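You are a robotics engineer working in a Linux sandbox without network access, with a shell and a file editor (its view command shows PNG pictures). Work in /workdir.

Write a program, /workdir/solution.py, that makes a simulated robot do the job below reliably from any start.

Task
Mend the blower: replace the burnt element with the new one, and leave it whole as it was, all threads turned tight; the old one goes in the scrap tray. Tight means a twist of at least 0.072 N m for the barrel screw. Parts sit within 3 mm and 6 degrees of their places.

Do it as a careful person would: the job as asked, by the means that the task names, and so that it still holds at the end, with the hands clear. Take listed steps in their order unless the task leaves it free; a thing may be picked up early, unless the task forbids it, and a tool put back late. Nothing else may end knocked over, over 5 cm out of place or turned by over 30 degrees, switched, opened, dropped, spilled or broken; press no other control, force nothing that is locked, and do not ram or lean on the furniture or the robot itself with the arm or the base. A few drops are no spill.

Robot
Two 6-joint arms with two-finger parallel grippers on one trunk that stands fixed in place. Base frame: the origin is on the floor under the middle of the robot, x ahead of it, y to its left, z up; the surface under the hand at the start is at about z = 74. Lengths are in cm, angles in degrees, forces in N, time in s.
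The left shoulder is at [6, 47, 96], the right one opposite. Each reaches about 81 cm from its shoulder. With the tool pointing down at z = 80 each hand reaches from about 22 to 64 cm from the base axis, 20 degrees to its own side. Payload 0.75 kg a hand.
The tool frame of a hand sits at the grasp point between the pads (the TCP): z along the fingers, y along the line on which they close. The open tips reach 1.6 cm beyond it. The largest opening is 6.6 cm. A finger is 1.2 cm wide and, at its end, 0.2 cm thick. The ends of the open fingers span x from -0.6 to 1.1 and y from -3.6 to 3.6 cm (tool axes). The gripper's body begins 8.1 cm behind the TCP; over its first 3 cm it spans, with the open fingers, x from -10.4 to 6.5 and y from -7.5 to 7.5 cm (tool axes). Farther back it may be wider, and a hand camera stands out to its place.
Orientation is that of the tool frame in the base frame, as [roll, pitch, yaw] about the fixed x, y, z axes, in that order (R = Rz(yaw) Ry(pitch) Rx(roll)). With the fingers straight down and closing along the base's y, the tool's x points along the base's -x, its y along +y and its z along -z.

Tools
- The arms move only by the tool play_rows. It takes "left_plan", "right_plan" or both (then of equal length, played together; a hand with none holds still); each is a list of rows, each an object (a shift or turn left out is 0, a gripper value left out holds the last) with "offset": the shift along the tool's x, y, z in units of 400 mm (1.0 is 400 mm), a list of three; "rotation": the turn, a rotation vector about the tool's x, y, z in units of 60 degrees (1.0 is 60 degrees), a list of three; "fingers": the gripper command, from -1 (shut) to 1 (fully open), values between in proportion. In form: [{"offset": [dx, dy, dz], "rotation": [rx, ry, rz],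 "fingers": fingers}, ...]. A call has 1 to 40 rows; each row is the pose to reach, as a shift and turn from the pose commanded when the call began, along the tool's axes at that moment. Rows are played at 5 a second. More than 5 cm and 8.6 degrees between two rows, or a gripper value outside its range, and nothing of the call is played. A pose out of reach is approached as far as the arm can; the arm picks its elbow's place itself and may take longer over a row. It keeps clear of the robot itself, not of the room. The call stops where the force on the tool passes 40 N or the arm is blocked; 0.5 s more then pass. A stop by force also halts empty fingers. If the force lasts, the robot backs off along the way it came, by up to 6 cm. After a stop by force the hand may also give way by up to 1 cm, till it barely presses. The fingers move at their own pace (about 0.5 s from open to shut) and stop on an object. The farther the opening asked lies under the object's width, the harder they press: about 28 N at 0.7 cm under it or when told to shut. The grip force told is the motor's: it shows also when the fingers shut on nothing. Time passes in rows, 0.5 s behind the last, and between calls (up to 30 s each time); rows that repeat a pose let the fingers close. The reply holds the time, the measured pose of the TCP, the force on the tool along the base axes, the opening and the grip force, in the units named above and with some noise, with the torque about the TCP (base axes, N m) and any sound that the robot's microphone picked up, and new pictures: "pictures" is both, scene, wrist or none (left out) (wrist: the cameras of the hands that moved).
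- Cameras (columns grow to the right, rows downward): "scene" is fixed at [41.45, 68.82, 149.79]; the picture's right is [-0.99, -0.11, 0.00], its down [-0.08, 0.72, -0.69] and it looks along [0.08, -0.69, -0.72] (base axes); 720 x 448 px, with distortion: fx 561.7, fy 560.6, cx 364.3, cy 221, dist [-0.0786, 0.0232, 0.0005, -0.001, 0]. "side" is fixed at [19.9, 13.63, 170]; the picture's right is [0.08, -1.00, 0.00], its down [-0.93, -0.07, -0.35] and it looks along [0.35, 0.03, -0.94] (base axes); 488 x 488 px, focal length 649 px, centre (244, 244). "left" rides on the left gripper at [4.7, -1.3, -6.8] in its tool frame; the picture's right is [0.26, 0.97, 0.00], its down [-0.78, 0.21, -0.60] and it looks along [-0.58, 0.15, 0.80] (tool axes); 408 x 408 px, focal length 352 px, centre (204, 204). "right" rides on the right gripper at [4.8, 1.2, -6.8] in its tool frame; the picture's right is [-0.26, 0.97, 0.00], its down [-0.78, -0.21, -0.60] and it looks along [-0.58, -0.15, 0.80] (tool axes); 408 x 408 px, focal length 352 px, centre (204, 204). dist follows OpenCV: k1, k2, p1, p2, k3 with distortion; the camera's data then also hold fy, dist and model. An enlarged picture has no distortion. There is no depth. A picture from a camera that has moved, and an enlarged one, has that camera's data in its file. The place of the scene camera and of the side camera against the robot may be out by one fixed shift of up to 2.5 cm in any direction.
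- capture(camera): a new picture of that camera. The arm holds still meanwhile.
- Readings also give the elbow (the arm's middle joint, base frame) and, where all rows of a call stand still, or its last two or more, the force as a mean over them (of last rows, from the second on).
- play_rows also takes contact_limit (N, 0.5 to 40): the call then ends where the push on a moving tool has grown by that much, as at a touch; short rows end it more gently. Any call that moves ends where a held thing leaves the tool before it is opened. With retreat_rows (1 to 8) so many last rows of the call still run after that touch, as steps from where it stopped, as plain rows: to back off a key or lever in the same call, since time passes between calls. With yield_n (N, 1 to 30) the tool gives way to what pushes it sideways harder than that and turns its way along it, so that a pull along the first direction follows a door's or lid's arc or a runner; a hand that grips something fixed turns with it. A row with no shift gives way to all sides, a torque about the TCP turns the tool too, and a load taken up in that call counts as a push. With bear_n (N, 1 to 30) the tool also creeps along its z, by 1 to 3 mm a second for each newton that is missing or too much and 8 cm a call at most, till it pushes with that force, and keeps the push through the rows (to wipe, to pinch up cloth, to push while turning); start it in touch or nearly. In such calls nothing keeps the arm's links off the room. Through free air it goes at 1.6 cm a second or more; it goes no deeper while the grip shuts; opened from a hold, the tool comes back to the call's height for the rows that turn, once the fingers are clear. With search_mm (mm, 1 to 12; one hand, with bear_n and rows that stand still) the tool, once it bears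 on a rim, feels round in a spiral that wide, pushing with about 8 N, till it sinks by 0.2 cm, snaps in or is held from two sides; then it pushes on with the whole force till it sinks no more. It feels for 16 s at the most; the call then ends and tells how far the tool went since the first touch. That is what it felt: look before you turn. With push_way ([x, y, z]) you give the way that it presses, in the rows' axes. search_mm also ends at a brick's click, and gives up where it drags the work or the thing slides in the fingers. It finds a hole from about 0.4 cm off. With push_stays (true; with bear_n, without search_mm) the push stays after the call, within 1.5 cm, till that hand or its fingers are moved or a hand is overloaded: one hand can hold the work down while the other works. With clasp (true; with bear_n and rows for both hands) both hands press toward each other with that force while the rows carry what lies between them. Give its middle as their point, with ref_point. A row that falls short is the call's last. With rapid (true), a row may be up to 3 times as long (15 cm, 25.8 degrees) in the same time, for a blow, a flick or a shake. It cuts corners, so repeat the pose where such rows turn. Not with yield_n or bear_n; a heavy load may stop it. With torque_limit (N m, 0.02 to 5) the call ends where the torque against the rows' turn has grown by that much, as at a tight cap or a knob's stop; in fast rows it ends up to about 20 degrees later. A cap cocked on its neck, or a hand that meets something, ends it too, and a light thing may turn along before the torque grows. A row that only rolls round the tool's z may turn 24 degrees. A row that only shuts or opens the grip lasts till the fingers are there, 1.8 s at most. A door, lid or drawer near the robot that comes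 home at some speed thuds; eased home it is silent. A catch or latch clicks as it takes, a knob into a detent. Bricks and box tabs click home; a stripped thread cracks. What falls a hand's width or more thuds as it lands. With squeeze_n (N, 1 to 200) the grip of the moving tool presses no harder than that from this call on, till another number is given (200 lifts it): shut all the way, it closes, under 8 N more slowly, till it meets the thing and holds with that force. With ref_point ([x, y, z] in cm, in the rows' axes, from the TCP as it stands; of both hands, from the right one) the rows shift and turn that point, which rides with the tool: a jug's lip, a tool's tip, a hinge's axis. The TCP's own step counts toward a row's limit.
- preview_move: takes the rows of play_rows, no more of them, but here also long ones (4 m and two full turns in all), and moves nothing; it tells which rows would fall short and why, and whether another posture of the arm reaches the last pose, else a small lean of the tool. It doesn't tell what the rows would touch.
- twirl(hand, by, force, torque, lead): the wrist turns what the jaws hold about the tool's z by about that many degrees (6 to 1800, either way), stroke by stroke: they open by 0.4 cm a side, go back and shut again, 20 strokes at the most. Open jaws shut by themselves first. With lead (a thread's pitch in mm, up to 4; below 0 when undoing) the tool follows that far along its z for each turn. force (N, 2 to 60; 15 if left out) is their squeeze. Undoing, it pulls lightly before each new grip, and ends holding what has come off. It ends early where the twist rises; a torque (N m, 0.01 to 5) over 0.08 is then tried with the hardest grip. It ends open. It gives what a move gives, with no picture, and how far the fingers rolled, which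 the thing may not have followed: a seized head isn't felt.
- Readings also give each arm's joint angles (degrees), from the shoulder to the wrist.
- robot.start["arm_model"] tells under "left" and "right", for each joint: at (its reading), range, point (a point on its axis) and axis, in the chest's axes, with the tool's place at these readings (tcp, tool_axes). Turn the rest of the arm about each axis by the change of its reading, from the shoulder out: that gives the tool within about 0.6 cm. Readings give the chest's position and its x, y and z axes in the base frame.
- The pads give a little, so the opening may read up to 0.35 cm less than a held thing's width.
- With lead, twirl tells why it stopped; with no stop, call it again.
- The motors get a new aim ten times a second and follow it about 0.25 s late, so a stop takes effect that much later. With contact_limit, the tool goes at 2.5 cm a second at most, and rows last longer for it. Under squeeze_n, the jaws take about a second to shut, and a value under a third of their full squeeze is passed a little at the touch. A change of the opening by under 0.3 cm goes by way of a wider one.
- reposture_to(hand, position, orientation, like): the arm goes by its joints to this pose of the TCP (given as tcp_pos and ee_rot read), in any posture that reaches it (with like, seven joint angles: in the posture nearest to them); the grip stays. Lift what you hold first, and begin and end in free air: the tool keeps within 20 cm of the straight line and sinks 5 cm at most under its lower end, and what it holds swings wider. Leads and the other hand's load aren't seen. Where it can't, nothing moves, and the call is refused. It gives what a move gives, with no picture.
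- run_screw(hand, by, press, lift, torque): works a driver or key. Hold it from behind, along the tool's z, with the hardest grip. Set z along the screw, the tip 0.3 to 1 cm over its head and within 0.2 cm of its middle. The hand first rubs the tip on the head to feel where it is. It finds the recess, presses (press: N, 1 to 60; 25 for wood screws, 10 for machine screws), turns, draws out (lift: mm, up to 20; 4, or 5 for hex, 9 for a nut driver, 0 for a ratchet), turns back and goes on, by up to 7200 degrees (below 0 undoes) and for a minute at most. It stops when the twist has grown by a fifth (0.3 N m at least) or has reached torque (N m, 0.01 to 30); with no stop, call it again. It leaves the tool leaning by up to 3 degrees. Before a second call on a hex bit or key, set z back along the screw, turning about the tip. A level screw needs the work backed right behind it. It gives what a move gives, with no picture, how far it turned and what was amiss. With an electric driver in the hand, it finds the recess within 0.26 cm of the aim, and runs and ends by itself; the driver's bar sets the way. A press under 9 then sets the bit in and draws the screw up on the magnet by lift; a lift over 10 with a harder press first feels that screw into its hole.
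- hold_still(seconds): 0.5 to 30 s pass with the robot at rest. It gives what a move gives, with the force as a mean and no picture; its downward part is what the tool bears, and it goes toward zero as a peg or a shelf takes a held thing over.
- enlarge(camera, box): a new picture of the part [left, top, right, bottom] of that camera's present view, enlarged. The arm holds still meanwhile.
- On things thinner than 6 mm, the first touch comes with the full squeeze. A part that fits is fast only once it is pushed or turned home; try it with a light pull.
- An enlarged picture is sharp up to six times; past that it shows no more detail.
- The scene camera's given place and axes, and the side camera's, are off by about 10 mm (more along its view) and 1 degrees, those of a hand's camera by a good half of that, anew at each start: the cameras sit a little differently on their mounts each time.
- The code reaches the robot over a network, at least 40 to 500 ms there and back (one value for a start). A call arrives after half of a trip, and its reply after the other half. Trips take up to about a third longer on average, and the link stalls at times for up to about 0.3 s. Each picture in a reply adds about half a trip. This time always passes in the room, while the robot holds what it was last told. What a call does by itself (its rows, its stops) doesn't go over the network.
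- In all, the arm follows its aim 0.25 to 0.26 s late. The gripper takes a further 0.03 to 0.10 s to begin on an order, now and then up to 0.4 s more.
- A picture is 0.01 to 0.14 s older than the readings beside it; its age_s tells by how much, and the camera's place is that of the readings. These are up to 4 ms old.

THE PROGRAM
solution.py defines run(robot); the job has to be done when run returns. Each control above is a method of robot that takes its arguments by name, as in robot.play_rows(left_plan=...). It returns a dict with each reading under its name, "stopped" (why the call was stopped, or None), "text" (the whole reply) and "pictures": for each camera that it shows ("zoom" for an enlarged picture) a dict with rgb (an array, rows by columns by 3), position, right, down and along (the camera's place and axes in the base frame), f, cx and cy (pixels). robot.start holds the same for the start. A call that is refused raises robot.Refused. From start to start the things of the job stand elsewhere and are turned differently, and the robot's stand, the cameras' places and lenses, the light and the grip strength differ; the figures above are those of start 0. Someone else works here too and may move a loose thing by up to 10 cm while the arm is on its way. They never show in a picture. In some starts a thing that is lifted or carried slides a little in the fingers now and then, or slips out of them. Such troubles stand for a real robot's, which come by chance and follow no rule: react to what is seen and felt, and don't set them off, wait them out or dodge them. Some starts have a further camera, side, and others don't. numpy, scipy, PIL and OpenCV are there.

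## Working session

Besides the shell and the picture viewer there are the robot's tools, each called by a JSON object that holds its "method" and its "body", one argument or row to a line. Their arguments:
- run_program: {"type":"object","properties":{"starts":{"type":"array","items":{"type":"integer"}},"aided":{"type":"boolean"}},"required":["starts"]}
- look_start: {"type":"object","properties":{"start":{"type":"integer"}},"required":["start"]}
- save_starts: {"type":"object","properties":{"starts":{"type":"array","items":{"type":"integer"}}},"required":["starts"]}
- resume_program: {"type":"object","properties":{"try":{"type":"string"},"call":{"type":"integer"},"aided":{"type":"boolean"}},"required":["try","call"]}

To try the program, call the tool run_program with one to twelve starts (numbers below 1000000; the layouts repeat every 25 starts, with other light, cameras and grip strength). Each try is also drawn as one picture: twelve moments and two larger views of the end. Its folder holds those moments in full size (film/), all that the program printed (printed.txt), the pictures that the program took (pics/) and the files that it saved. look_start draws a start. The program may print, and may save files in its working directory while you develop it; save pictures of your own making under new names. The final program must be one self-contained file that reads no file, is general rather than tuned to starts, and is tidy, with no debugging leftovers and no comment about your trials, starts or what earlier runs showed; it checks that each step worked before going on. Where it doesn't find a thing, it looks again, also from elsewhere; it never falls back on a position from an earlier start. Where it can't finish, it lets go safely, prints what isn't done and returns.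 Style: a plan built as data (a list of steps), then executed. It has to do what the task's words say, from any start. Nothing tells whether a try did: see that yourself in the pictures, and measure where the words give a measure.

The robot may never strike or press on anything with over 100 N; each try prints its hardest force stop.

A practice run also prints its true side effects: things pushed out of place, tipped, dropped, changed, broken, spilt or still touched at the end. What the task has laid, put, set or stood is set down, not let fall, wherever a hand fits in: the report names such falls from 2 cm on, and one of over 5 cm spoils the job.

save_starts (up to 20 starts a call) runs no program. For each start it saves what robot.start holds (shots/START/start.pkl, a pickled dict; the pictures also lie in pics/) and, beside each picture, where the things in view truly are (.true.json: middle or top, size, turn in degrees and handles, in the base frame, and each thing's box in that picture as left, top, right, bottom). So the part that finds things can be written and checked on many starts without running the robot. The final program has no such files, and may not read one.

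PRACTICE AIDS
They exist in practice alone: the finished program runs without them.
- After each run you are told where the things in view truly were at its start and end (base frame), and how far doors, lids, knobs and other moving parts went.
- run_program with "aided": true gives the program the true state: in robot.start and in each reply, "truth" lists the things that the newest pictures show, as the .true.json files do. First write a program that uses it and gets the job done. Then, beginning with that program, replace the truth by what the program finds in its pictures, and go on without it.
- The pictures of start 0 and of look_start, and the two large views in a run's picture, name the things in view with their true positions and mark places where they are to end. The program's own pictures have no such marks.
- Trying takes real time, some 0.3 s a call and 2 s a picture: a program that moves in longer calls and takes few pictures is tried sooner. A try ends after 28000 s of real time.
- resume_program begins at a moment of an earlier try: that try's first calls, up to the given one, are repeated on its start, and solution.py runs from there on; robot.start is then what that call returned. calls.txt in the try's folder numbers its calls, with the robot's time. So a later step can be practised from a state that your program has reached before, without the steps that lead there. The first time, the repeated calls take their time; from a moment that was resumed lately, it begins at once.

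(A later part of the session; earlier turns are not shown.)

```bash
cd /workdir && cat dev/src/j_job.py
```

```text
# ---------------------------------------------------------------- the job

# For each part: the height of its foot where it meets what it goes onto, and whether it snaps in.
Fit = collections.namedtuple("Fit", "entry snaps")
FITS = {"new element": Fit(0.9, True), "sleeve": Fit(5.2, False), "barrel": Fit(6.8, False),
        "guard": Fit(4.8, False), "nozzle": Fit(7.5, True)}
NUDGED = vec(0.06, 0.06, 0.005, 0.02, 0.02, 0.6)
SEATED = vec(0.03, 0.03, 0.03, 0.3, 0.3, 0.7)
# The height of the bit in a tight screw, how far a screw rises until it is free, and how far in one stroke.
BIT_HEIGHT, THREAD, RISE = 0.56, 0.47, 0.055
STROKE, TIGHT_TORQUE = 270, 0.18
UNDO_SCREWS = [("undo", 0), ("undo", 1), ("put_back", "driver")]


class Job(Hands):
    """The steps of the repair. Each may be called again after it has failed."""

    def __init__(self, robot):
        super().__init__(robot)
        self.levels = [BIT_HEIGHT] * len(SCREW_HOLES)

    def stack_height(self):
        return max([part.p[2] + part.model.top for part in self.world.riders(self.blower)], default=0)

    def height_of(self, thing):
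        return self.world.relative(thing, self.blower)[0][2]

    def look_at_blower(self, around=None, width=None):
        """The left camera learns where the blower and its outermost part are."""
        arm, world = self.left, self.world
        self.view = world.snap(arm, around, width)
        world.make_out(arm, self.view, self.blower, (NUDGED, 10 * NUDGED), ORIGIN, 0.4)
        world.observe(arm, self.view, self.board)
        return [world.observe(arm, self.view, part) for part in world.riders(self.blower)[-1:]]

    def shows_on_top(self):
        return min(self.look_at_blower()) > WELL_SEEN

    def gauge(self, thing, play=IN_JAWS):
        """Learns how the held part stands to the blower; returns the height of its foot."""
        self.regard(thing, play)
        self.look_at_blower()
        self.world.observe(self.left, self.view, thing)
        return self.height_of(thing)

    def pull_off(self, thing):
        """Grips the outermost part and draws it straight up until it is free."""
        def look(_):
            if not self.shows_on_top():
                raise Trouble(f"the {thing.name} does not show on the blower")

        arm, rested = self.left, (thing.p, thing.R)
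        self.stand_by(self.right)
        self.grip_from_above(thing, look)
        p, R = arm.pose()
        for _ in range(5):
            if arm.pose()[0][2] < p[2] + 0.7:
                arm.push(0.5 * Z)
        if self.gauge(thing, IN_JAWS * (1, 1, 5, 1, 1, 1)) < SEATS[thing.name] + 0.4:
            self.release(thing, self.blower, *rested, SEATED)
            raise Trouble(f"the {thing.name} does not come off", UNDO_SCREWS if thing.name == "barrel" else ())
        arm.move(p + (self.stack_height() - SEATS[thing.name] + 2.2) * Z, R, step=0.9)
        self.regard(thing)

    def wrist_for(self, thing, p, R):
        """The angle of the last joint at which the held thing has this pose on the board."""
        at, axes, _ = self.aim(thing, self.board, p, R)
        return wrap(bearing(axes[:, 0]) - bearing(thing.parent.chain.shoulder - at))

    def either_way(self, thing, p, yaw):
        """Of two turns of the held thing, half a turn apart, the one that is easier for the wrist."""
        return min((turn(Z * yaw), turn(Z * (yaw + 180))), key=lambda R: abs(self.wrist_for(thing, p, R)))

    def take_off(self, name):
        """Takes a part off and stands it aside; the barrel on the bar, which leaves room for its screws."""
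        thing = self.world[name]
        if thing.p is None:
            self.locate(thing)
        if thing.parent is self.blower:
            self.pull_off(thing)
        if thing.parent is self.left and name == "barrel":
            self.set_down(thing, BAR_TOP, self.either_way(thing, BAR_TOP, 90), floor=BAR_TOP[2])
        elif thing.parent is self.left:
            self.park(thing)

    def is_in_tray(self, thing):
        p, R = self.world.relative(thing, self.world["tray"])
        return thing.parent is self.board and np.all(np.abs(p + R @ thing.model.middle) < (5.5, 4, 3))

    def scrap(self, name):
        thing, tray = self.world[name], self.world["tray"]
        self.find(tray.name)
        if thing.p is None:
            self.locate(thing)
        if self.is_in_tray(thing):
            return
        self.fetch(thing, self.right)
        self.stand_by(self.left)
        self.face(self.right, self.world.place_of(tray), 30)
        self.check_on(self.right, tray)
        spots = [(tray.p + x * tray.R[:, 0]) * (1, 1, 0) for x in (0, -1.5, 1.5)]
        self.lay_down(thing, spots, TRAY_FLOOR, look=[tray])
        self.forget(thing)
        self.seek(thing)
        if not self.is_in_tray(thing):
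            raise Trouble(f"the {name} is not in the tray")

    def steer(self, thing, R, height, how, offset=ORIGIN, **options):
        """Brings the foot of the held part to this height over the plate."""
        how(self.left, *self.aim(thing, self.blower, offset + height * Z, R), **options)

    def start_on(self, thing, R):
        """Gets the held part started on what it goes onto; where it catches, tries a little to the side."""
        entry, clear = FITS[thing.name].entry, self.stack_height()
        self.steer(thing, R, clear + 3, self.travel)
        for height in (clear + 1.5, entry + 0.4):
            self.gauge(thing)
            self.steer(thing, R, height, Arm.go, within=0.1, step=1.2)
        for offset in (ORIGIN, ORIGIN, *(0.09 * heading(angle) for angle in range(0, 360, 60))):
            self.steer(thing, R, entry + 0.3, Arm.settle, offset)
            self.gauge(thing, IN_JAWS / 2)
            self.steer(thing, R, entry + 0.3, Arm.settle, offset, within=0.04)
            self.steer(thing, R, entry, Arm.nudge, offset)
            self.steer(thing, R, entry - 0.5, Arm.nudge, offset, free=False)
            if self.gauge(thing, IN_JAWS * (1, 1, 3, 1, 1, 1)) < entry - 0.25:
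                return
        raise Trouble(f"the {thing.name} does not go on")

    def is_fast(self):
        """Presses the held part harder until it snaps in; if it is silent, tries it with a light pull."""
        for _ in range(3):
            if not self.link.heard("snap"):
                self.left.push(-0.3 * Z)
        return self.link.heard("snap") or self.left.push(0.1 * Z) + self.left.push(0.35 * Z) < 0.15

    def put_on(self, name):
        thing, seat = self.world[name], SEATS[name]
        self.fetch(thing, self.left)
        R = self.either_way(thing, ORIGIN, 0) if name == "new element" else UPRIGHT
        self.link.sounds.clear()
        self.start_on(thing, R)
        if self.height_of(thing) > seat + 1.5:
            self.steer(thing, R, seat + 1.2, Arm.move, step=0.7)
            self.gauge(thing)
            self.steer(thing, R, seat + 1.1, Arm.settle, within=0.05)
            self.steer(thing, R, seat + 0.5, Arm.nudge)
        for height in (seat, seat - 0.3):
            self.steer(thing, R, height, Arm.nudge, free=False)
        if not (self.is_fast() if FITS[name].snaps else self.gauge(thing, IN_JAWS * (1, 1, 3, 1, 1, 1)) < seat + 0.2):
            raise Trouble(f"the {name} does not go home")
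        self.release(thing, self.blower, seat * Z, R, SEATED)
        if not self.shows_on_top():
            self.lose(thing, "does not show on its seat")

    def put_back(self, name):
        thing = self.world[name]
        self.fetch(thing, self.right)
        p, R = self.taken_from[name]
        self.set_down(thing, p, R @ turn(-Z * bearing(-thing.R[2])) @ turn(Z * bearing(R[2])))
        self.stand_by(self.right)

    def steer_bit(self, spot, height, how, **options):
        """Brings the driver's tip to this height over a spot of the plate."""
        place = self.world.place_of(self.blower, spot + height * Z)
        how(self.left, place, frame(-Z, self.left.pose()[1][:, 0]), self.world["driver"].p, **options)

    def carry_bit(self, place):
        self.travel(self.left, place, downward(bearing(self.left.chain.shoulder - place)), self.world["driver"].p)

    def sight_tip(self):
        """Learns just where the driver's tip is, with the plain mat behind it."""
        driver, arm = self.world["driver"], self.left
        spot = self.free_spots(arm, lambda place, free: min(free, 8) - 0.05 * norm(place - arm.chain.shoulder))[0]
        self.carry_bit(self.world.place_of(self.board, spot + 8 * Z))
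        self.regard(driver, IN_JAWS * (1, 1, 2, 1, 1, 12))
        self.view = self.world.snap(arm, self.world.place_of(driver), 4.5)
        plays, rolls = (IN_JAWS * (0.5, 0.5, 0.5, 0.5, 0.5, 5), 2 * IN_JAWS), [(0, roll, 0) for roll in (0, 20, -20, 45)]
        if not self.world.make_out(arm, self.view, driver, plays, self.grip_point(driver), 0.6, rolls):
            raise Trouble("the driver's tip does not show")

    def look_at_bit(self):
        """Learns where the driver's tip is on the blower, and returns that."""
        self.look_at_blower(self.world.place_of(self.world["driver"]), 7)
        return self.world.relative(self.world["driver"], self.blower)[0]

    def bring_bit(self, screw):
        """Takes the driver's tip to a screw. A touch on the plate beside it tells how far the tip stands out."""
        driver, beside = self.world["driver"], turn(-50 * Z) @ SCREW_HOLES[screw]
        for _ in range(3):
            self.fetch(driver, self.left)
            self.sight_tip()
            if self.is_held_well(driver):
                break
        self.carry_bit(self.world.place_of(self.blower, beside + 10 * Z))
        for height in (5, 0.9):
            self.look_at_blower()
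            self.steer_bit(beside, height, Arm.go, step=2)
        for depth in (0.45, 0.8, 1.15):
            self.steer_bit(beside, 0.65 - depth, Arm.nudge, free=False)
            self.steer_bit(beside, -depth, Arm.nudge, free=False)
            if self.look_at_bit()[2] > 0.25 - depth:
                self.world.loosen(driver, (0, 0, 0.3, 0, 0, 0))
                self.world.touch(driver, self.blower, beside, (9, 9, 0.01))
                return self.steer_bit(beside, self.levels[screw] + 0.8, Arm.move)
        raise Trouble("the driver's tip does not meet the plate")

    def stroke(self, screw, way):
        """Sets the bit into a screw and swings the wrist once. Returns whether that met the torque."""
        arm, hole, level = self.left, SCREW_HOLES[screw], self.levels[screw]
        is_firm = level < BIT_HEIGHT + 2.5 * RISE
        arm.roll(arm.q[5] - way * STROKE / 2)
        self.steer_bit(hole, level + 0.65, Arm.settle, within=0.15)
        self.look_at_bit()
        self.steer_bit(hole, level + 0.6, Arm.settle, within=0.07)
        self.steer_bit(hole, level + 0.2, Arm.nudge)
        self.steer_bit(hole, level - (0.45 if is_firm or way > 0 else 0.2), Arm.nudge, free=False)
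        limit = TIGHT_TORQUE * (2 if is_firm and way < 0 else 1)
        return (arm.roll(way * STROKE, 12 if is_firm else 22, torque_limit=limit)
                and arm.roll(way * min(40, 170 - abs(arm.q[5])), 8, torque_limit=limit))

    def lift_bit(self, screw):
        arm, driver = self.left, self.world["driver"]
        height = self.height_of(driver)
        arm.nudge(arm.point(driver.p) + 0.8 * Z, arm.pose()[1], driver.p)
        if self.height_of(driver) < height + 0.55:
            self.steer_bit(SCREW_HOLES[screw], height + 0.8, Arm.nudge)

    def drive(self, screw, way, is_done):
        """Works a screw, stroke by stroke. The bit's height tells whether it sat in the screw, and how far that is out."""
        driver, hole, levels, doubts = self.world["driver"], SCREW_HOLES[screw], [], 0
        self.bring_bit(screw)
        for _ in range(20):
            resists = self.stroke(screw, way)
            miss = self.look_at_bit() - hole - (self.levels[screw] - way * RISE / 2) * Z
            doubts = 0 if norm(miss[:2]) < 0.35 and abs(miss[2]) < 0.14 + RISE * doubts else doubts + 1
            if not doubts:
                self.world.loosen(driver, (0, 0, 0, 0.1, 0.4, 0), self.grip_point(driver))
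                self.world.touch(driver, self.blower, hole, (0.05, 0.05, 9))
                self.levels[screw] = self.height_of(driver)
                levels.append(self.levels[screw])
            self.lift_bit(screw)
            done = is_done(self.levels[screw] - BIT_HEIGHT, resists, levels)
            if done or doubts or resists:
                self.steer_bit(hole, 10, Arm.move)
                if done:
                    return
                self.bring_bit(screw)
        raise Trouble(f"screw {screw + 1} does not come to its end")

    def undo(self, screw):
        """Turns a screw back until it has risen by its thread and rises no more."""
        def is_free(risen, resists, levels):
            stays = len(levels) > 3 and np.ptp(levels[-4:]) < 1.5 * RISE
            return risen > 0.7 * THREAD and (resists or stays or len(levels) > THREAD / RISE + 1)

        self.drive(screw, -1, is_free)

    def tighten(self, screw):
        """Turns a screw in until it is down and resists with the torque."""
        self.drive(screw, 1, lambda risen, resists, _: resists and risen < 0.4 * THREAD)

    def clear_hands(self):
        for arm in self.world.arms:
            self.back_off(arm)
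            self.stand_by(arm)

    def recover(self):
        """After a setback: notes what has left the jaws, gets the hands clear and looks at the blower again."""
        self.link.call("hold_still", seconds=1)
        for arm in self.world.arms:
            thing = self.held_by(arm)
            if thing is not None and not self.is_gripped(thing):
                self.forget(thing)
            if self.held_by(arm) is None:
                arm.set_fingers(arm.gap + 1.2)
            self.back_off(arm)
        self.world.doubt_arms()
        for arm in sorted(self.world.arms, key=lambda arm: len(self.world.riders(arm))):
            self.stand_by(arm)
        if self.blower.p is not None:
            self.check_blower()

    def put_away(self, hand):
        """Sets down whatever a hand still holds."""
        thing = self.held_by(getattr(self, hand))
        if thing is not None and thing.parent is self.left and angle_between(thing.R[:, 2], -Z) < 45:
            (self.park if RESTS[thing.name][0][1][2, 2] > 0.9 else self.hand_over)(thing)
        if thing is not None and isinstance(thing.parent, Arm):
            self.lay_handily(thing)

    def let_go(self, hand):
        """The last resort: lowers a hand over a free place until its load rests on the mat, and opens it."""
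        arm = getattr(self, hand)
        thing = self.held_by(arm)
        if thing is not None:
            spot = self.free_spots(arm, lambda place, free: min(free, 10) - 0.1 * norm(place - arm.chain.shoulder))[0]
            place, R = self.world.place_of(self.board, spot), arm.pose()[1]
            self.travel(arm, place + Z * (3 - Room(self.world, arm).height(place, R)), R)
            for _ in range(12):
                if arm.push(-0.5 * Z) < 0.2:
                    break
            self.release(thing, self.board, *self.world.relative(thing, self.board), SHIFTED)

    def attempt(self, action, *arguments):
        """Does a step, and returns the trouble if there was one."""
        try:
            getattr(self, action)(*arguments)
        except Trouble as trouble:
            return trouble
        except (ValueError, np.linalg.LinAlgError) as fault:
            return Trouble(f"a reckoning failed ({fault})")
        return None


PLAN = [
    ("learn_mount", "right"),
    ("learn_mount", "left"),
    ("find_kit",),
    ("survey",),
    ("find", "tray"),
    ("find", "driver"),
    ("find", "new element"),
    ("take_off", "nozzle"),
    ("take_off", "guard"),
    *UNDO_SCREWS,
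    ("take_off", "barrel"),
    ("take_off", "sleeve"),
    ("scrap", "burnt element"),
    ("put_on", "new element"),
    ("put_on", "sleeve"),
    ("put_on", "barrel"),
    ("tighten", 0),
    ("tighten", 1),
    ("put_back", "driver"),
    ("put_on", "guard"),
    ("put_on", "nozzle"),
    ("clear_hands",),
]
RETREAT = [("put_away", "left"), ("put_away", "right"), ("let_go", "left"), ("let_go", "right"), ("clear_hands",)]
MOST_SETBACKS = 4


def describe(step):
    return " ".join(map(str, step)).replace("_", " ")


def execute(job, plan):
    """Works through a plan; a step that fails is tried again. Returns the steps that are not done."""
    steps, setbacks = collections.deque(plan), collections.Counter()
    while steps:
        step = steps[0]
        trouble = job.attempt(*step)
        if trouble is None:
            steps.popleft()
            continue
        print(f"Setback in '{describe(step)}': {trouble}")
        setbacks[step] += 1
        job.attempt("recover")
        if setbacks[step] > MOST_SETBACKS:
            break
        steps.extendleft(reversed(trouble.first))
    return steps


def run(robot):
    job = Job(robot)
    left_over = execute(job, PLAN)
    if left_over:
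        for step in RETREAT:
            execute(job, [step])
        print("Not done:", "; ".join(map(describe, left_over)))
    else:
        print("The blower is mended.")
```

```bash
cd /workdir && cat dev/src/c_shapes.py dev/src/d_models.py dev/src/e_vision.py
```

```text
# ---------------------------------------------------------------- shapes

# What sets a surface off from its surroundings: a mix of red, green and blue that is higher on it.
# A ragged outline is pale, and serves to find a thing but not to measure its place.
ANY, PALE, RAGGED, DARK, WARM, COOL, GREEN, NOT_GREEN, NONE = range(9)
TONES = np.array([[0.58] * 3] * 3 + [[-0.58] * 3, [1, 0, -1], [-1, 0, 1], [-1, 1, 0], [1, -1, 0]], np.float32)


def circle(corners=48):
    angles = np.linspace(0, 2 * np.pi, corners, endpoint=False)
    return np.c_[np.cos(angles), np.sin(angles)]


def oblong(length, width, corner=0.01):
    """The outline of a rectangle with rounded corners."""
    angles = np.radians([[quarter + part for part in (0, 30, 60, 90)] for quarter in (0, 90, 180, 270)])
    centres = vec([1, 1], [-1, 1], [-1, -1], [1, -1]) * (vec(length, width) / 2 - corner)
    return (centres[:, None] + corner * np.dstack([np.cos(angles), np.sin(angles)])).reshape(-1, 2)


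def skin(rings, tone, marks=(), solid=True):
    """The faces and edges of a surface through a stack of rings, listed from its foot to its top.

    The tone is that of its outline. Marks name the rings that also show where they are not on the
    outline, each with the tone of what follows it. A solid surface hides what lies behind it.
    """
    rings, marks = np.asarray(rings, float), dict(marks)
    count, corners = rings.shape[:2]
    beside = np.roll(rings, -1, axis=1)
    quads = np.stack([rings[:-1], beside[:-1], beside[1:], rings[1:]], axis=2).reshape(-1, 4, 3)
    face = np.arange(len(quads)).reshape(count - 1, corners)
    below, above = np.vstack([face[:1], face]), np.vstack([face, face[-1:]])
    onward = np.gradient((rings + beside) / 2, axis=0)
    return {"quads": quads, "solid": np.full(len(quads), solid), "dark": np.full(len(quads), tone == DARK),
            "ends": np.vstack([np.stack([rings, beside], 2).reshape(-1, 2, 3), quads[:, [0, 3]]]),
            "faces": np.vstack([np.c_[below.ravel(), above.ravel()],
                                np.c_[np.roll(face, 1, axis=1).ravel(), face.ravel()]]),
            "onward": np.vstack([onward.reshape(-1, 3), np.zeros((len(quads), 3))]),
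            "mark": np.r_[np.repeat([marks.get(k, NONE) for k in range(count)], corners),
                          np.full(len(quads), NONE)],
            "tone": np.full(count * corners + len(quads), tone)}


def loft(outline, profile, tone, at=(0, 0), solid=True):
    """A surface made of one outline at several sizes: the profile lists (scale, z) or (scale, z, mark)."""
    rings = [np.c_[outline * level[0] + at, np.full(len(outline), level[1])] for level in profile]
    return skin(rings, tone, {k: level[2] for k, level in enumerate(profile) if len(level) > 2}, solid)


def lathe(profile, tone, at=(0, 0), solid=True):
    return loft(circle(48 if max(level[0] for level in profile) > 0.6 else 16), profile, tone, at, solid)


def spot(radius, at, z):
    """A dark hole in a level face."""
    return lathe([(radius, z, DARK), (0, z)], NONE, at, solid=False)


def placed(part, R, at):
    return {**part, "quads": part["quads"] @ R.T + at, "ends": part["ends"] @ R.T + at, "onward": part["onward"] @ R.T}


class Model:
    """The surfaces of one rigid thing."""

    def __init__(self, *skins):
        first = np.cumsum([0] + [len(part["quads"]) for part in skins])
        self.faces = np.vstack([part["faces"] + shift for part, shift in zip(skins, first)])
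        self.quads, self.solid, self.dark, self.ends, self.onward, self.mark, self.tone = (
            np.concatenate([part[key] for part in skins])
            for key in ("quads", "solid", "dark", "ends", "onward", "mark", "tone"))
        self.normals = unit(np.cross(self.quads[:, 2] - self.quads[:, 0], self.quads[:, 3] - self.quads[:, 1]))
        self.top = self.quads[..., 2].max()
        self.middle = Z * self.top / 2

    def cloud(self):
        """Points all over the surface; closer together near the origin."""
        quads = self.quads[self.solid]
        points = []
        for a, b, c, d in quads:
            spacing = np.clip(0.1 * min(map(norm, (a, b, c, d))), 0.3, 1)
            u = np.linspace(0, 1, int(max(norm(b - a), norm(c - d)) / spacing) + 2)[:, None, None]
            v = np.linspace(0, 1, int(max(norm(d - a), norm(c - b)) / spacing) + 2)[:, None]
            points.append(((a + u * (b - a)) * (1 - v) + (d + u * (c - d)) * v).reshape(-1, 3))
        points = np.vstack(points)
        return points[np.unique(np.round(points / 0.3), axis=0, return_index=True)[1]]

    def facing(self, eye):
        return np.sum(self.normals * (eye - self.quads[:, 0]), axis=1) > 0

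    def edges(self, eye):
        """The edges that show from this point: their ends, the way out across them and their tone."""
        front = self.facing(eye)[self.faces]
        outline = front[:, 0] != front[:, 1]
        tone = np.where(outline, self.tone, np.where(front[:, 0], self.mark, NONE))
        outward = np.where(outline[:, None], self.normals[self.faces].sum(axis=1), -self.onward)
        shown = (tone != NONE) & (np.linalg.norm(self.ends[:, 1] - self.ends[:, 0], axis=1) > 1e-3)
        return self.ends[shown], outward[shown], tone[shown]


def hidden(points, quads, margin=0.12):
    """Which points, seen from the origin, lie behind one of these faces (which face the origin)."""
    if not len(quads) or not len(points):
        return np.zeros(len(points), bool)
    rays = unit(points).astype(np.float32)
    sides = np.cross(quads, np.roll(quads, -1, axis=1)).astype(np.float32)
    inside = np.ones((len(rays), len(quads)), bool)
    for k in range(4):
        inside &= rays @ sides[:, k].T <= 0
    ray, face = np.nonzero(inside)
    normals = np.cross(quads[face, 2] - quads[face, 0], quads[face, 3] - quads[face, 1])
    slope = np.minimum(np.sum(normals * rays[ray], axis=1), -1e-9)
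    depth = np.sum(normals * quads[face, 0], axis=1) / slope
    behind = (depth > 0) & (depth < np.linalg.norm(points[ray], axis=1) - margin)
    return np.bincount(ray[behind], minlength=len(points)) > 0


# ---------------------------------------------------------------- the kit

# The kit's own frame has x along the blower's handle. Each part of the stack has its origin at
# the middle of its foot, the blower at the middle of the plate on which the stack stands.
PLATE_HEIGHT = 9.5
SCREW_HOLES = vec(0, 3.1, 0), vec(0, -3.1, 0)
BAR_TOP = vec(-11.55, 17.05, 0.6)
TRAY_FLOOR = 0.4
TABLE_HEIGHT = 74.9
BEYOND_MAT = np.array([(21 + 0.6 * z, y, z) for y in range(-44, 45, 2) for z in range(0, 22, 2)], float)


def board_model():
    parts = [loft(oblong(33.9, 83.8), [(1, 0, GREEN), (0, 0)], NONE, (-1.5, 0), solid=False),
             loft(oblong(1.77, 6.8, 0.4), [(0, 0), (1, 0), (1, 0.6), (0, 0.6)], WARM, BAR_TOP[:2])]
    parts += [spot(0.225, BAR_TOP[:2] + (0, y), 0.6) for y in (-2.2, 2.2)]
    for x in (6.53, -1.5):
        parts.append(loft(oblong(3.2, 3.2, 0.4), [(0, 0), (1, 0), (1, 0.97), (0, 0.97)], WARM, (x, -16.05)))
        parts += [spot(0.18, (x + hole, -16.05), 0.97) for hole in (-0.6, 0.6)]
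    return Model(*parts)


def blower_model():
    handle = loft(oblong(4.07, 3.39, 1.07), [(1, 4.2), (1, 12.88), (0.87, 13.64), (0.62, 13.97), (0, 13.97)], WARM)
    parts = [loft(oblong(12.95, 13.95, 0.34), [(0, -9.5), (1, -9.5), (1, -8.48), (0, -8.48)], NOT_GREEN),
             lathe([(4.5, -8.48), (4.5, -6.85), (3.84, -6.85)], NONE),
             lathe([(3.84, -6.85, WARM), (4.1, -5.52), (4.1, -1.19, COOL)], WARM),
             lathe([(4.1, -1.19), (4.1, 0), (0, 0)], ANY),
             placed(handle, turn([0, 90, 0]), vec(0, 0, -4.15)),
             loft(oblong(1.98, 1.05, 0.15), [(0, -1.94), (1, -1.94), (1, -1.54), (0, -1.54)], NOT_GREEN, (6.33, 0))]
    for side in (-1, 1):
        parts += [spot(0.255, (0, 3.1 * side), 0), spot(0.17, (0.6 * side, 0), 0)]
        parts += [lathe([(0, 0), (0.245, 0), (0.245, 0.18), (0.12, 0.33), (0, 0.33)], DARK, (1.4 * side, y))
                  for y in (-2.6, 2.6)]
    return Model(*parts)


def pins():
    return [lathe([(0, -0.9), (0.07, -0.87), (0.11, -0.78), (0.11, 0)], WARM, (x, 0)) for x in (-0.6, 0.6)]


def element_body(tone, coil_tone, coil_radius, collars=(0.83, 4.59), step_tone=NONE):
    low, high = collars
    return [lathe([(0, 0), (1.1, 0), (1.155, 0.06), (1.155, low, step_tone), (coil_radius, low + 0.01)], tone),
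            lathe([(coil_radius, low), (coil_radius, high)], coil_tone),
            lathe([(coil_radius, high - 0.01), (1.145, high), (1.145, 5.04), (0.99, 5.2), (0, 5.2)], tone)]


def sleeve_model():
    """The sleeve with the diffuser that sits on it."""
    return Model(lathe([(0, 0), (1.38, 0), (1.38, 5.77, COOL)], WARM),
                 lathe([(1.4, 5.77), (1.4, 6.64), (1.27, 6.8), (0, 6.8)], ANY), spot(0.14, (0, 0), 6.8))


def barrel_model():
    half = np.vstack([[1.96 * heading(angle)[:2] for angle in range(-56, 57, 8)],
                      [(1.09, 3.16), (0.61, 3.635), (-0.61, 3.635), (-1.09, 3.16)]])
    flange = np.vstack([half, -half])
    return Model(lathe([(1.65, 0.35), (1.65, 7.3)], NONE), lathe([(1.44, 7.5), (1.44, 0)], NONE),
                 lathe([(1.65, 7.3), (1.65, 7.42), (1.57, 7.5), (1.44, 7.5, DARK)], ANY),
                 loft(flange, [(1, 0), (1, 0.38)], NONE), loft(flange, [(1, 0.38, PALE), (0.45, 0.38)], NONE),
                 *[lathe([(0.45, 0.39), (0.45, 0.8), (0, 0.8)], NONE, hole[:2]) for hole in SCREW_HOLES])


def guard_model():
    return Model(lathe([(3.75, 0), (4.1, 0), (4.1, 1.17), (2.2, 2.7), (2.155, 5.63), (1.985, 5.8), (1.69, 5.8),
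                        (1.73, 2.65), (3.75, 1), (3.75, 0)], DARK))


def nozzle_model():
    return Model(lathe([(0, 0), (1.4, 0), (1.4, 0.58), (1.647, 0.58), (1.647, 1.97), (0.74, 3.4), (0.75, 4.39),
                        (0.637, 4.4, DARK), (0, 4.4)], ANY))


def driver_model():
    """It stands on its tip. The shaft mirrors what is round it, so its outline is not used."""
    outline = np.sign(circle(32)) * np.abs(circle(32)) ** 0.77 * (0.953, 1)
    fins = [loft(circle(4) * size, [(0, 0), (0.3, 0.03), (0.82, 0.22), (1, 0.45), (1, 1.56)], DARK)
            for size in ((0.3, 0.065), (0.065, 0.3))]
    return Model(*fins, lathe([(0, 1.56), (0.295, 1.56), (0.295, 10.29)], NONE),
                 loft(outline, [(0, 10.29), (0.94, 10.29), (1.19, 10.5), (1.295, 10.8), (1.29, 11.3), (1.195, 12.1),
                                (1.235, 12.69, COOL)], WARM),
                 loft(outline, [(1.235, 12.69), (1.38, 13.5), (1.56, 14.7), (1.585, 16.2), (1.6, 18.77, WARM)], ANY),
                 loft(outline, [(1.6, 18.77), (1.595, 19.7), (1.275, 20.1), (0.95, 20.32), (0.7, 20.4), (0, 20.4)], WARM))


def tray_model():
    """Its walls alone."""
    outer, inner = oblong(12, 9, 0.72), oblong(11.5, 8.5, 0.5)
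    rings = [np.c_[outline, np.full(len(outline), z)]
             for outline, z in ((0.94 * outer, 0), (outer, 2.8), (inner, 2.8), (0.94 * inner, TRAY_FLOOR))]
    return Model(skin(rings[:3], NOT_GREEN, {0: NOT_GREEN}), skin(rings[2:], NONE))


def hand_model(gap):
    """The two fingers, the gripper's body and the camera, in the tool's frame."""
    knuckle = vec([2.6, 0.6, -8.1], [2.6, 4.4, -8.1], [-3.75, 4.4, -8.1], [-3.75, 0.6, -8.1])
    middle = vec([1.397, 0.394, -2], [1.397, 1.78, -2], [-1.589, 1.78, -2], [-1.589, 0.354, -2])
    tip = vec([0.686, 0, 1.6], [0.686, 0.163, 1.6], [-0.309, 0.163, 1.6], [-0.309, 0, 1.6])
    parts = [loft(oblong(16.9, 15), [(0, -14), (1, -14), (1, -8.1), (0, -8.1)], NONE, (-1.95, 0)),
             loft(oblong(5, 8), [(0, -12), (1, -12), (1, -5), (0, -5)], NONE, (5.8, 0)),
             lathe([(0, -23), (4, -23), (4, -14)], NONE)]
    for side in (1, -1):
        rings = ((np.array([knuckle, middle, tip, [tip.mean(axis=0)] * 4]) + Y * gap / 2) * (1, side, 1))[:, ::side]
        parts += [skin(rings[:2], NONE), skin(rings[1:], DARK)]
    return Model(*parts)


MODELS = {"board": board_model(), "blower": blower_model(),
          "burnt element": Model(*element_body(DARK, DARK, 1.08), *pins()),
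          "new element": Model(*element_body(PALE, RAGGED, 1.04, step_tone=PALE), *pins()),
          "sleeve": sleeve_model(), "barrel": barrel_model(), "guard": guard_model(), "nozzle": nozzle_model(),
          "driver": driver_model(), "tray": tray_model()}
PINS = Model(*pins())
# An element, as long as it is not known where its pins are.
SKETCHES = {"burnt element": Model(*element_body(DARK, DARK, 1.08, (0.65, 4.55))),
            "new element": Model(*element_body(PALE, RAGGED, 1.04, (0.65, 4.55)))}


# ---------------------------------------------------------------- pictures

# The faces that may hide something. A dark edge does not show before a hand, either.
Screen = collections.namedtuple("Screen", "things hands")
NO_SCREEN = Screen(np.zeros((0, 4, 3)), np.zeros((0, 4, 3)))


class View:
    """One picture, and the fitting of a model's edges to it. Poses are in the camera's frame."""

    def __init__(self, picture):
        self.rgb = picture["rgb"].astype(np.float32)
        self.f = picture["f"]
        self.centre = vec(picture["cx"], picture["cy"]) - 0.5
        self.size = vec(*self.rgb.shape[1::-1])
        self.random = np.random.default_rng(0)
        self.slope_maps = {}

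    def project(self, points):
        return self.centre + self.f * points[..., :2] / np.maximum(points[..., 2:], 0.5)

    def ray(self, pixels):
        flat = (np.asarray(pixels, float) - self.centre) / self.f
        return unit(np.concatenate([flat, np.ones(flat.shape[:-1] + (1,))], axis=-1))

    def within(self, pixels, border=0):
        return np.all((pixels > border) & (pixels < self.size - 1 - border), axis=-1)

    def colours(self, pixels):
        flat = pixels.reshape(len(pixels), -1, 2).astype(np.float32)
        found = cv2.remap(self.rgb, flat, None, cv2.INTER_LINEAR, borderMode=cv2.BORDER_REPLICATE)
        return found.reshape(pixels.shape[:-1] + (3,))

    def trace(self, model, p, R, screen, border=3, most=500):
        """Points along the model's visible edges: in its own frame, with their normals and tones."""
        eye = -R.T @ p
        ends, outward, tone = model.edges(eye)
        seen = ends @ R.T + p
        span = np.linalg.norm(seen[:, 1] - seen[:, 0], axis=1)
        pieces = np.ceil(span / 0.5).astype(int)
        edge = np.repeat(np.arange(len(ends)), pieces)
        rank = np.arange(len(edge)) - np.repeat(np.cumsum(pieces) - pieces, pieces)
        shares = (rank[:, None] + [0, 1]) / pieces[edge, None]
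        parts = ends[edge, :1] + shares[..., None] * (ends[edge, 1:] - ends[edge, :1])
        seen = parts @ R.T + p
        pixels = self.project(seen)
        way = pixels[:, 1] - pixels[:, 0]
        length = np.linalg.norm(way, axis=1) * (seen[..., 2].min(axis=1) > 1.5)
        length *= self.within(pixels[:, 0], -20) | self.within(pixels[:, 1], -20)
        run = np.r_[0, np.cumsum(length)]
        stations = np.arange(1, run[-1], max(2.5, run[-1] / most))
        part = np.searchsorted(run, stations) - 1
        share = ((stations - run[part]) / length[part])[:, None]
        local = parts[part, 0] * (1 - share) + parts[part, 1] * share
        points = local @ R.T + p
        normals = unit(way[part, ::-1] * [1, -1])
        out = self.project(points + 0.01 * unit(outward[edge[part]]) @ R.T) - self.project(points)
        normals *= np.where(np.sum(normals * out, axis=1) < 0, -1, 1)[:, None]
        front = model.solid & model.facing(eye)
        own = model.quads[front] @ R.T + p
        keep = self.within(self.project(points), border) & ~hidden(points, own)
        aside = np.c_[normals, np.zeros(len(points))] * points[:, 2:] * 3.5 / self.f
        for side in (-1, 1):
            keep[keep] = ~hidden((points + side * aside)[keep], np.concatenate(screen), 0.25)
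        tones = tone[edge[part]]
        dim = keep & np.isin(tones, (ANY, DARK, NOT_GREEN))
        keep[dim] = ~hidden(50 * (points + aside / 2)[dim], np.concatenate([screen.hands, own[model.dark[front]]]))
        return local[keep], normals[keep], tones[keep]

    def shifts(self, points, pivot):
        """How the points' pixels move with a shift of the model and a turn about the pivot."""
        x, y, z = points.T
        lens = self.f / z[:, None, None] * np.stack([np.c_[z / z, 0 * z, -x / z], np.c_[0 * z, z / z, -y / z]], 1)
        return np.concatenate([lens, np.radians(np.cross((points - pivot)[:, None], lens))], axis=2)

    def slopes(self, blur):
        if blur not in self.slope_maps:
            soft = cv2.GaussianBlur(self.rgb, (0, 0), blur) @ TONES.T
            self.slope_maps[blur] = np.stack(np.gradient(soft, axis=(1, 0)), axis=-1) * blur / 7
        return self.slope_maps[blur]

    def agreement(self, pixels, normals, tones, blur):
        """How well each of many placings of the same edge points lies on edges of the picture."""
        column, row = np.moveaxis(np.clip(pixels + 0.5, 0, self.size - 1).astype(int), -1, 0)
        slope = self.slopes(blur)[row, column, tones]
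        across = -np.sum(slope * normals, axis=-1)
        askew = np.abs(slope[..., 0] * normals[..., 1] - slope[..., 1] * normals[..., 0])
        strength = np.maximum(np.where(tones == ANY, 0.7 * np.abs(across), across) - 0.6 * askew, 0)
        return np.mean(strength / (1 + strength) * self.within(pixels), axis=-1)

    def search(self, model, p, R, spread, screen):
        """The shift and turn, among those that the spread allows, at which the model agrees best."""
        local, normals, tones = self.trace(model, p, R, screen, border=-20, most=220)
        if len(local) < 15:
            return np.zeros(6)
        points = local @ R.T + p
        root = np.linalg.cholesky(spread)
        J = self.shifts(points, p) @ root
        _, reach, modes = np.linalg.svd(J.reshape(-1, 6) / np.sqrt(len(points)), full_matrices=False)
        if reach[0] < 1:
            return np.zeros(6)
        J = (J @ modes.T).reshape(-1, 6).astype(np.float32)
        pixels = self.project(points).astype(np.float32)
        count = int(np.clip(60 * np.prod(np.maximum(reach / 2.5, 1)), 400, 6000))
        trials = 1.3 * self.random.standard_normal((count, 6))
        for blur in (3, 3, 2, 2, 1, 1) if reach[0] > 4 else (2, 1, 1):
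            placed = pixels + (trials.astype(np.float32) @ J.T).reshape(len(trials), -1, 2)
            score = self.agreement(placed, normals, tones, blur) - 0.002 * np.sum(trials ** 2, axis=1)
            best = trials[np.argsort(-score)[:30]]
            steps = np.minimum(0.9 * blur / np.maximum(reach, 1e-6), 0.5)
            trials = np.vstack([best, np.repeat(best, 20, axis=0) + steps * self.random.standard_normal((600, 6))])
        return root @ modes.T @ best[0]

    def scan(self, model, places, R):
        """How well the model agrees with the picture at each of these places, turned as given."""
        seen = self.within(self.project(places), 8) & (places[:, 2] > 3)
        scores = np.zeros(len(places))
        if not seen.any():
            return scores
        cells = (self.project(places) // 110) @ (1, 100)
        for cell in np.unique(cells[seen]):
            group = seen & (cells == cell)
            local, normals, tones = self.trace(model, places[group].mean(axis=0), R, NO_SCREEN, -500, 110)
            if len(local) >= 15:
                pixels = self.project((places[group, None] + local @ R.T).astype(np.float32))
                scores[group] = self.agreement(pixels, normals, tones, 3)
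        return scores

    def likeness(self, model, p, R, screen):
        """How well a model that is mostly in view agrees with the picture."""
        local, normals, tones = self.trace(model, p, R, screen)
        if len(local) < 15 + 0.55 * len(self.trace(model, p, R, NO_SCREEN, -500)[0]):
            return 0
        return self.agreement(self.project(local @ R.T + p), normals, tones, 2)

    def nearest_edges(self, pixels, normals, tones, reach):
        """How far along its normal each point's edge lies, and how strong it is."""
        steps = np.arange(-reach - 2, reach + 2.01, 0.5)
        line = pixels[:, None] + steps[:, None] * normals[:, None]
        tangents = normals[:, None, ::-1] * [1, -1]
        profile = sum(self.colours(line + k * tangents) for k in (-1, 0, 1)) / 3
        kernel = vec(1, 2.6, 3, 1.9, 0, -1.9, -3, -2.6, -1) / 19.7
        fall = np.lib.stride_tricks.sliding_window_view(profile, 9, axis=1) @ kernel
        steps = steps[4:-4]
        strength = np.where((tones == ANY)[:, None], np.linalg.norm(fall, axis=2),
                            np.einsum("nkc,nc->nk", fall, TONES[tones]))
        strength = np.where((tones == PALE)[:, None], np.maximum(strength, -0.5 * strength), strength)
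        before, peak, after = strength[:, :-2], strength[:, 1:-1], strength[:, 2:]
        merit = np.sqrt(np.clip(peak, 0, 40)) * np.exp(-(steps[1:-1] / reach) ** 2)
        merit *= (peak >= before) & (peak > after)
        best = np.arange(len(pixels)), merit.argmax(axis=1)
        bend = np.minimum(before[best] - 2 * peak[best] + after[best], -1e-6)
        return steps[1:-1][best[1]] + 0.25 * (before[best] - after[best]) / bend, peak[best] * (merit[best] > 0)

    def fit(self, model, p, R, spread, screen):
        """Fits a model that is expected at this pose, give or take the spread (a covariance).

        Returns its shift and turn, their covariance, the share of its edges found, and their number.
        """
        change, prior = self.search(model, p, R, spread, screen), np.linalg.inv(spread)
        for reach, retrace in ((5, True), (4, False), (3, True), (2.5, False), (2, False)):
            at, axes = p + change[:3], turn(change[3:]) @ R
            if retrace:
                traced = self.trace(model, at, axes, screen)
                local, normals, tones = (part[traced[2] != RAGGED] for part in traced)
                if len(local) < 15:
                    return np.zeros(6), spread, 0.0, 0
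            points = local @ axes.T + at
            noise = np.hypot(0.45, 0.012 * self.f / points[:, 2])
            miss, strength = self.nearest_edges(self.project(points), normals, tones, reach + np.median(noise))
            J = np.einsum("ni,nij->nj", normals, self.shifts(points, at))
            miss, start = np.where(strength > 0, miss, 99), change
            for _ in range(4):
                left = (miss - J @ (change - start)) / noise
                trust = np.clip((strength - 1.5) / 6, 0, 1) / (1 + (left / (0.6 * reach)) ** 2) ** 2
                weight = trust / noise ** 2 * min(0.35, 60 / len(points))
                information = prior + (J.T * weight) @ J
                change = np.linalg.solve(information, (J.T * weight) @ (miss + J @ start))
        found = (np.abs(left) < 2) & (strength > 3)
        return change, np.linalg.inv(information), float(found.mean()), len(points)
```

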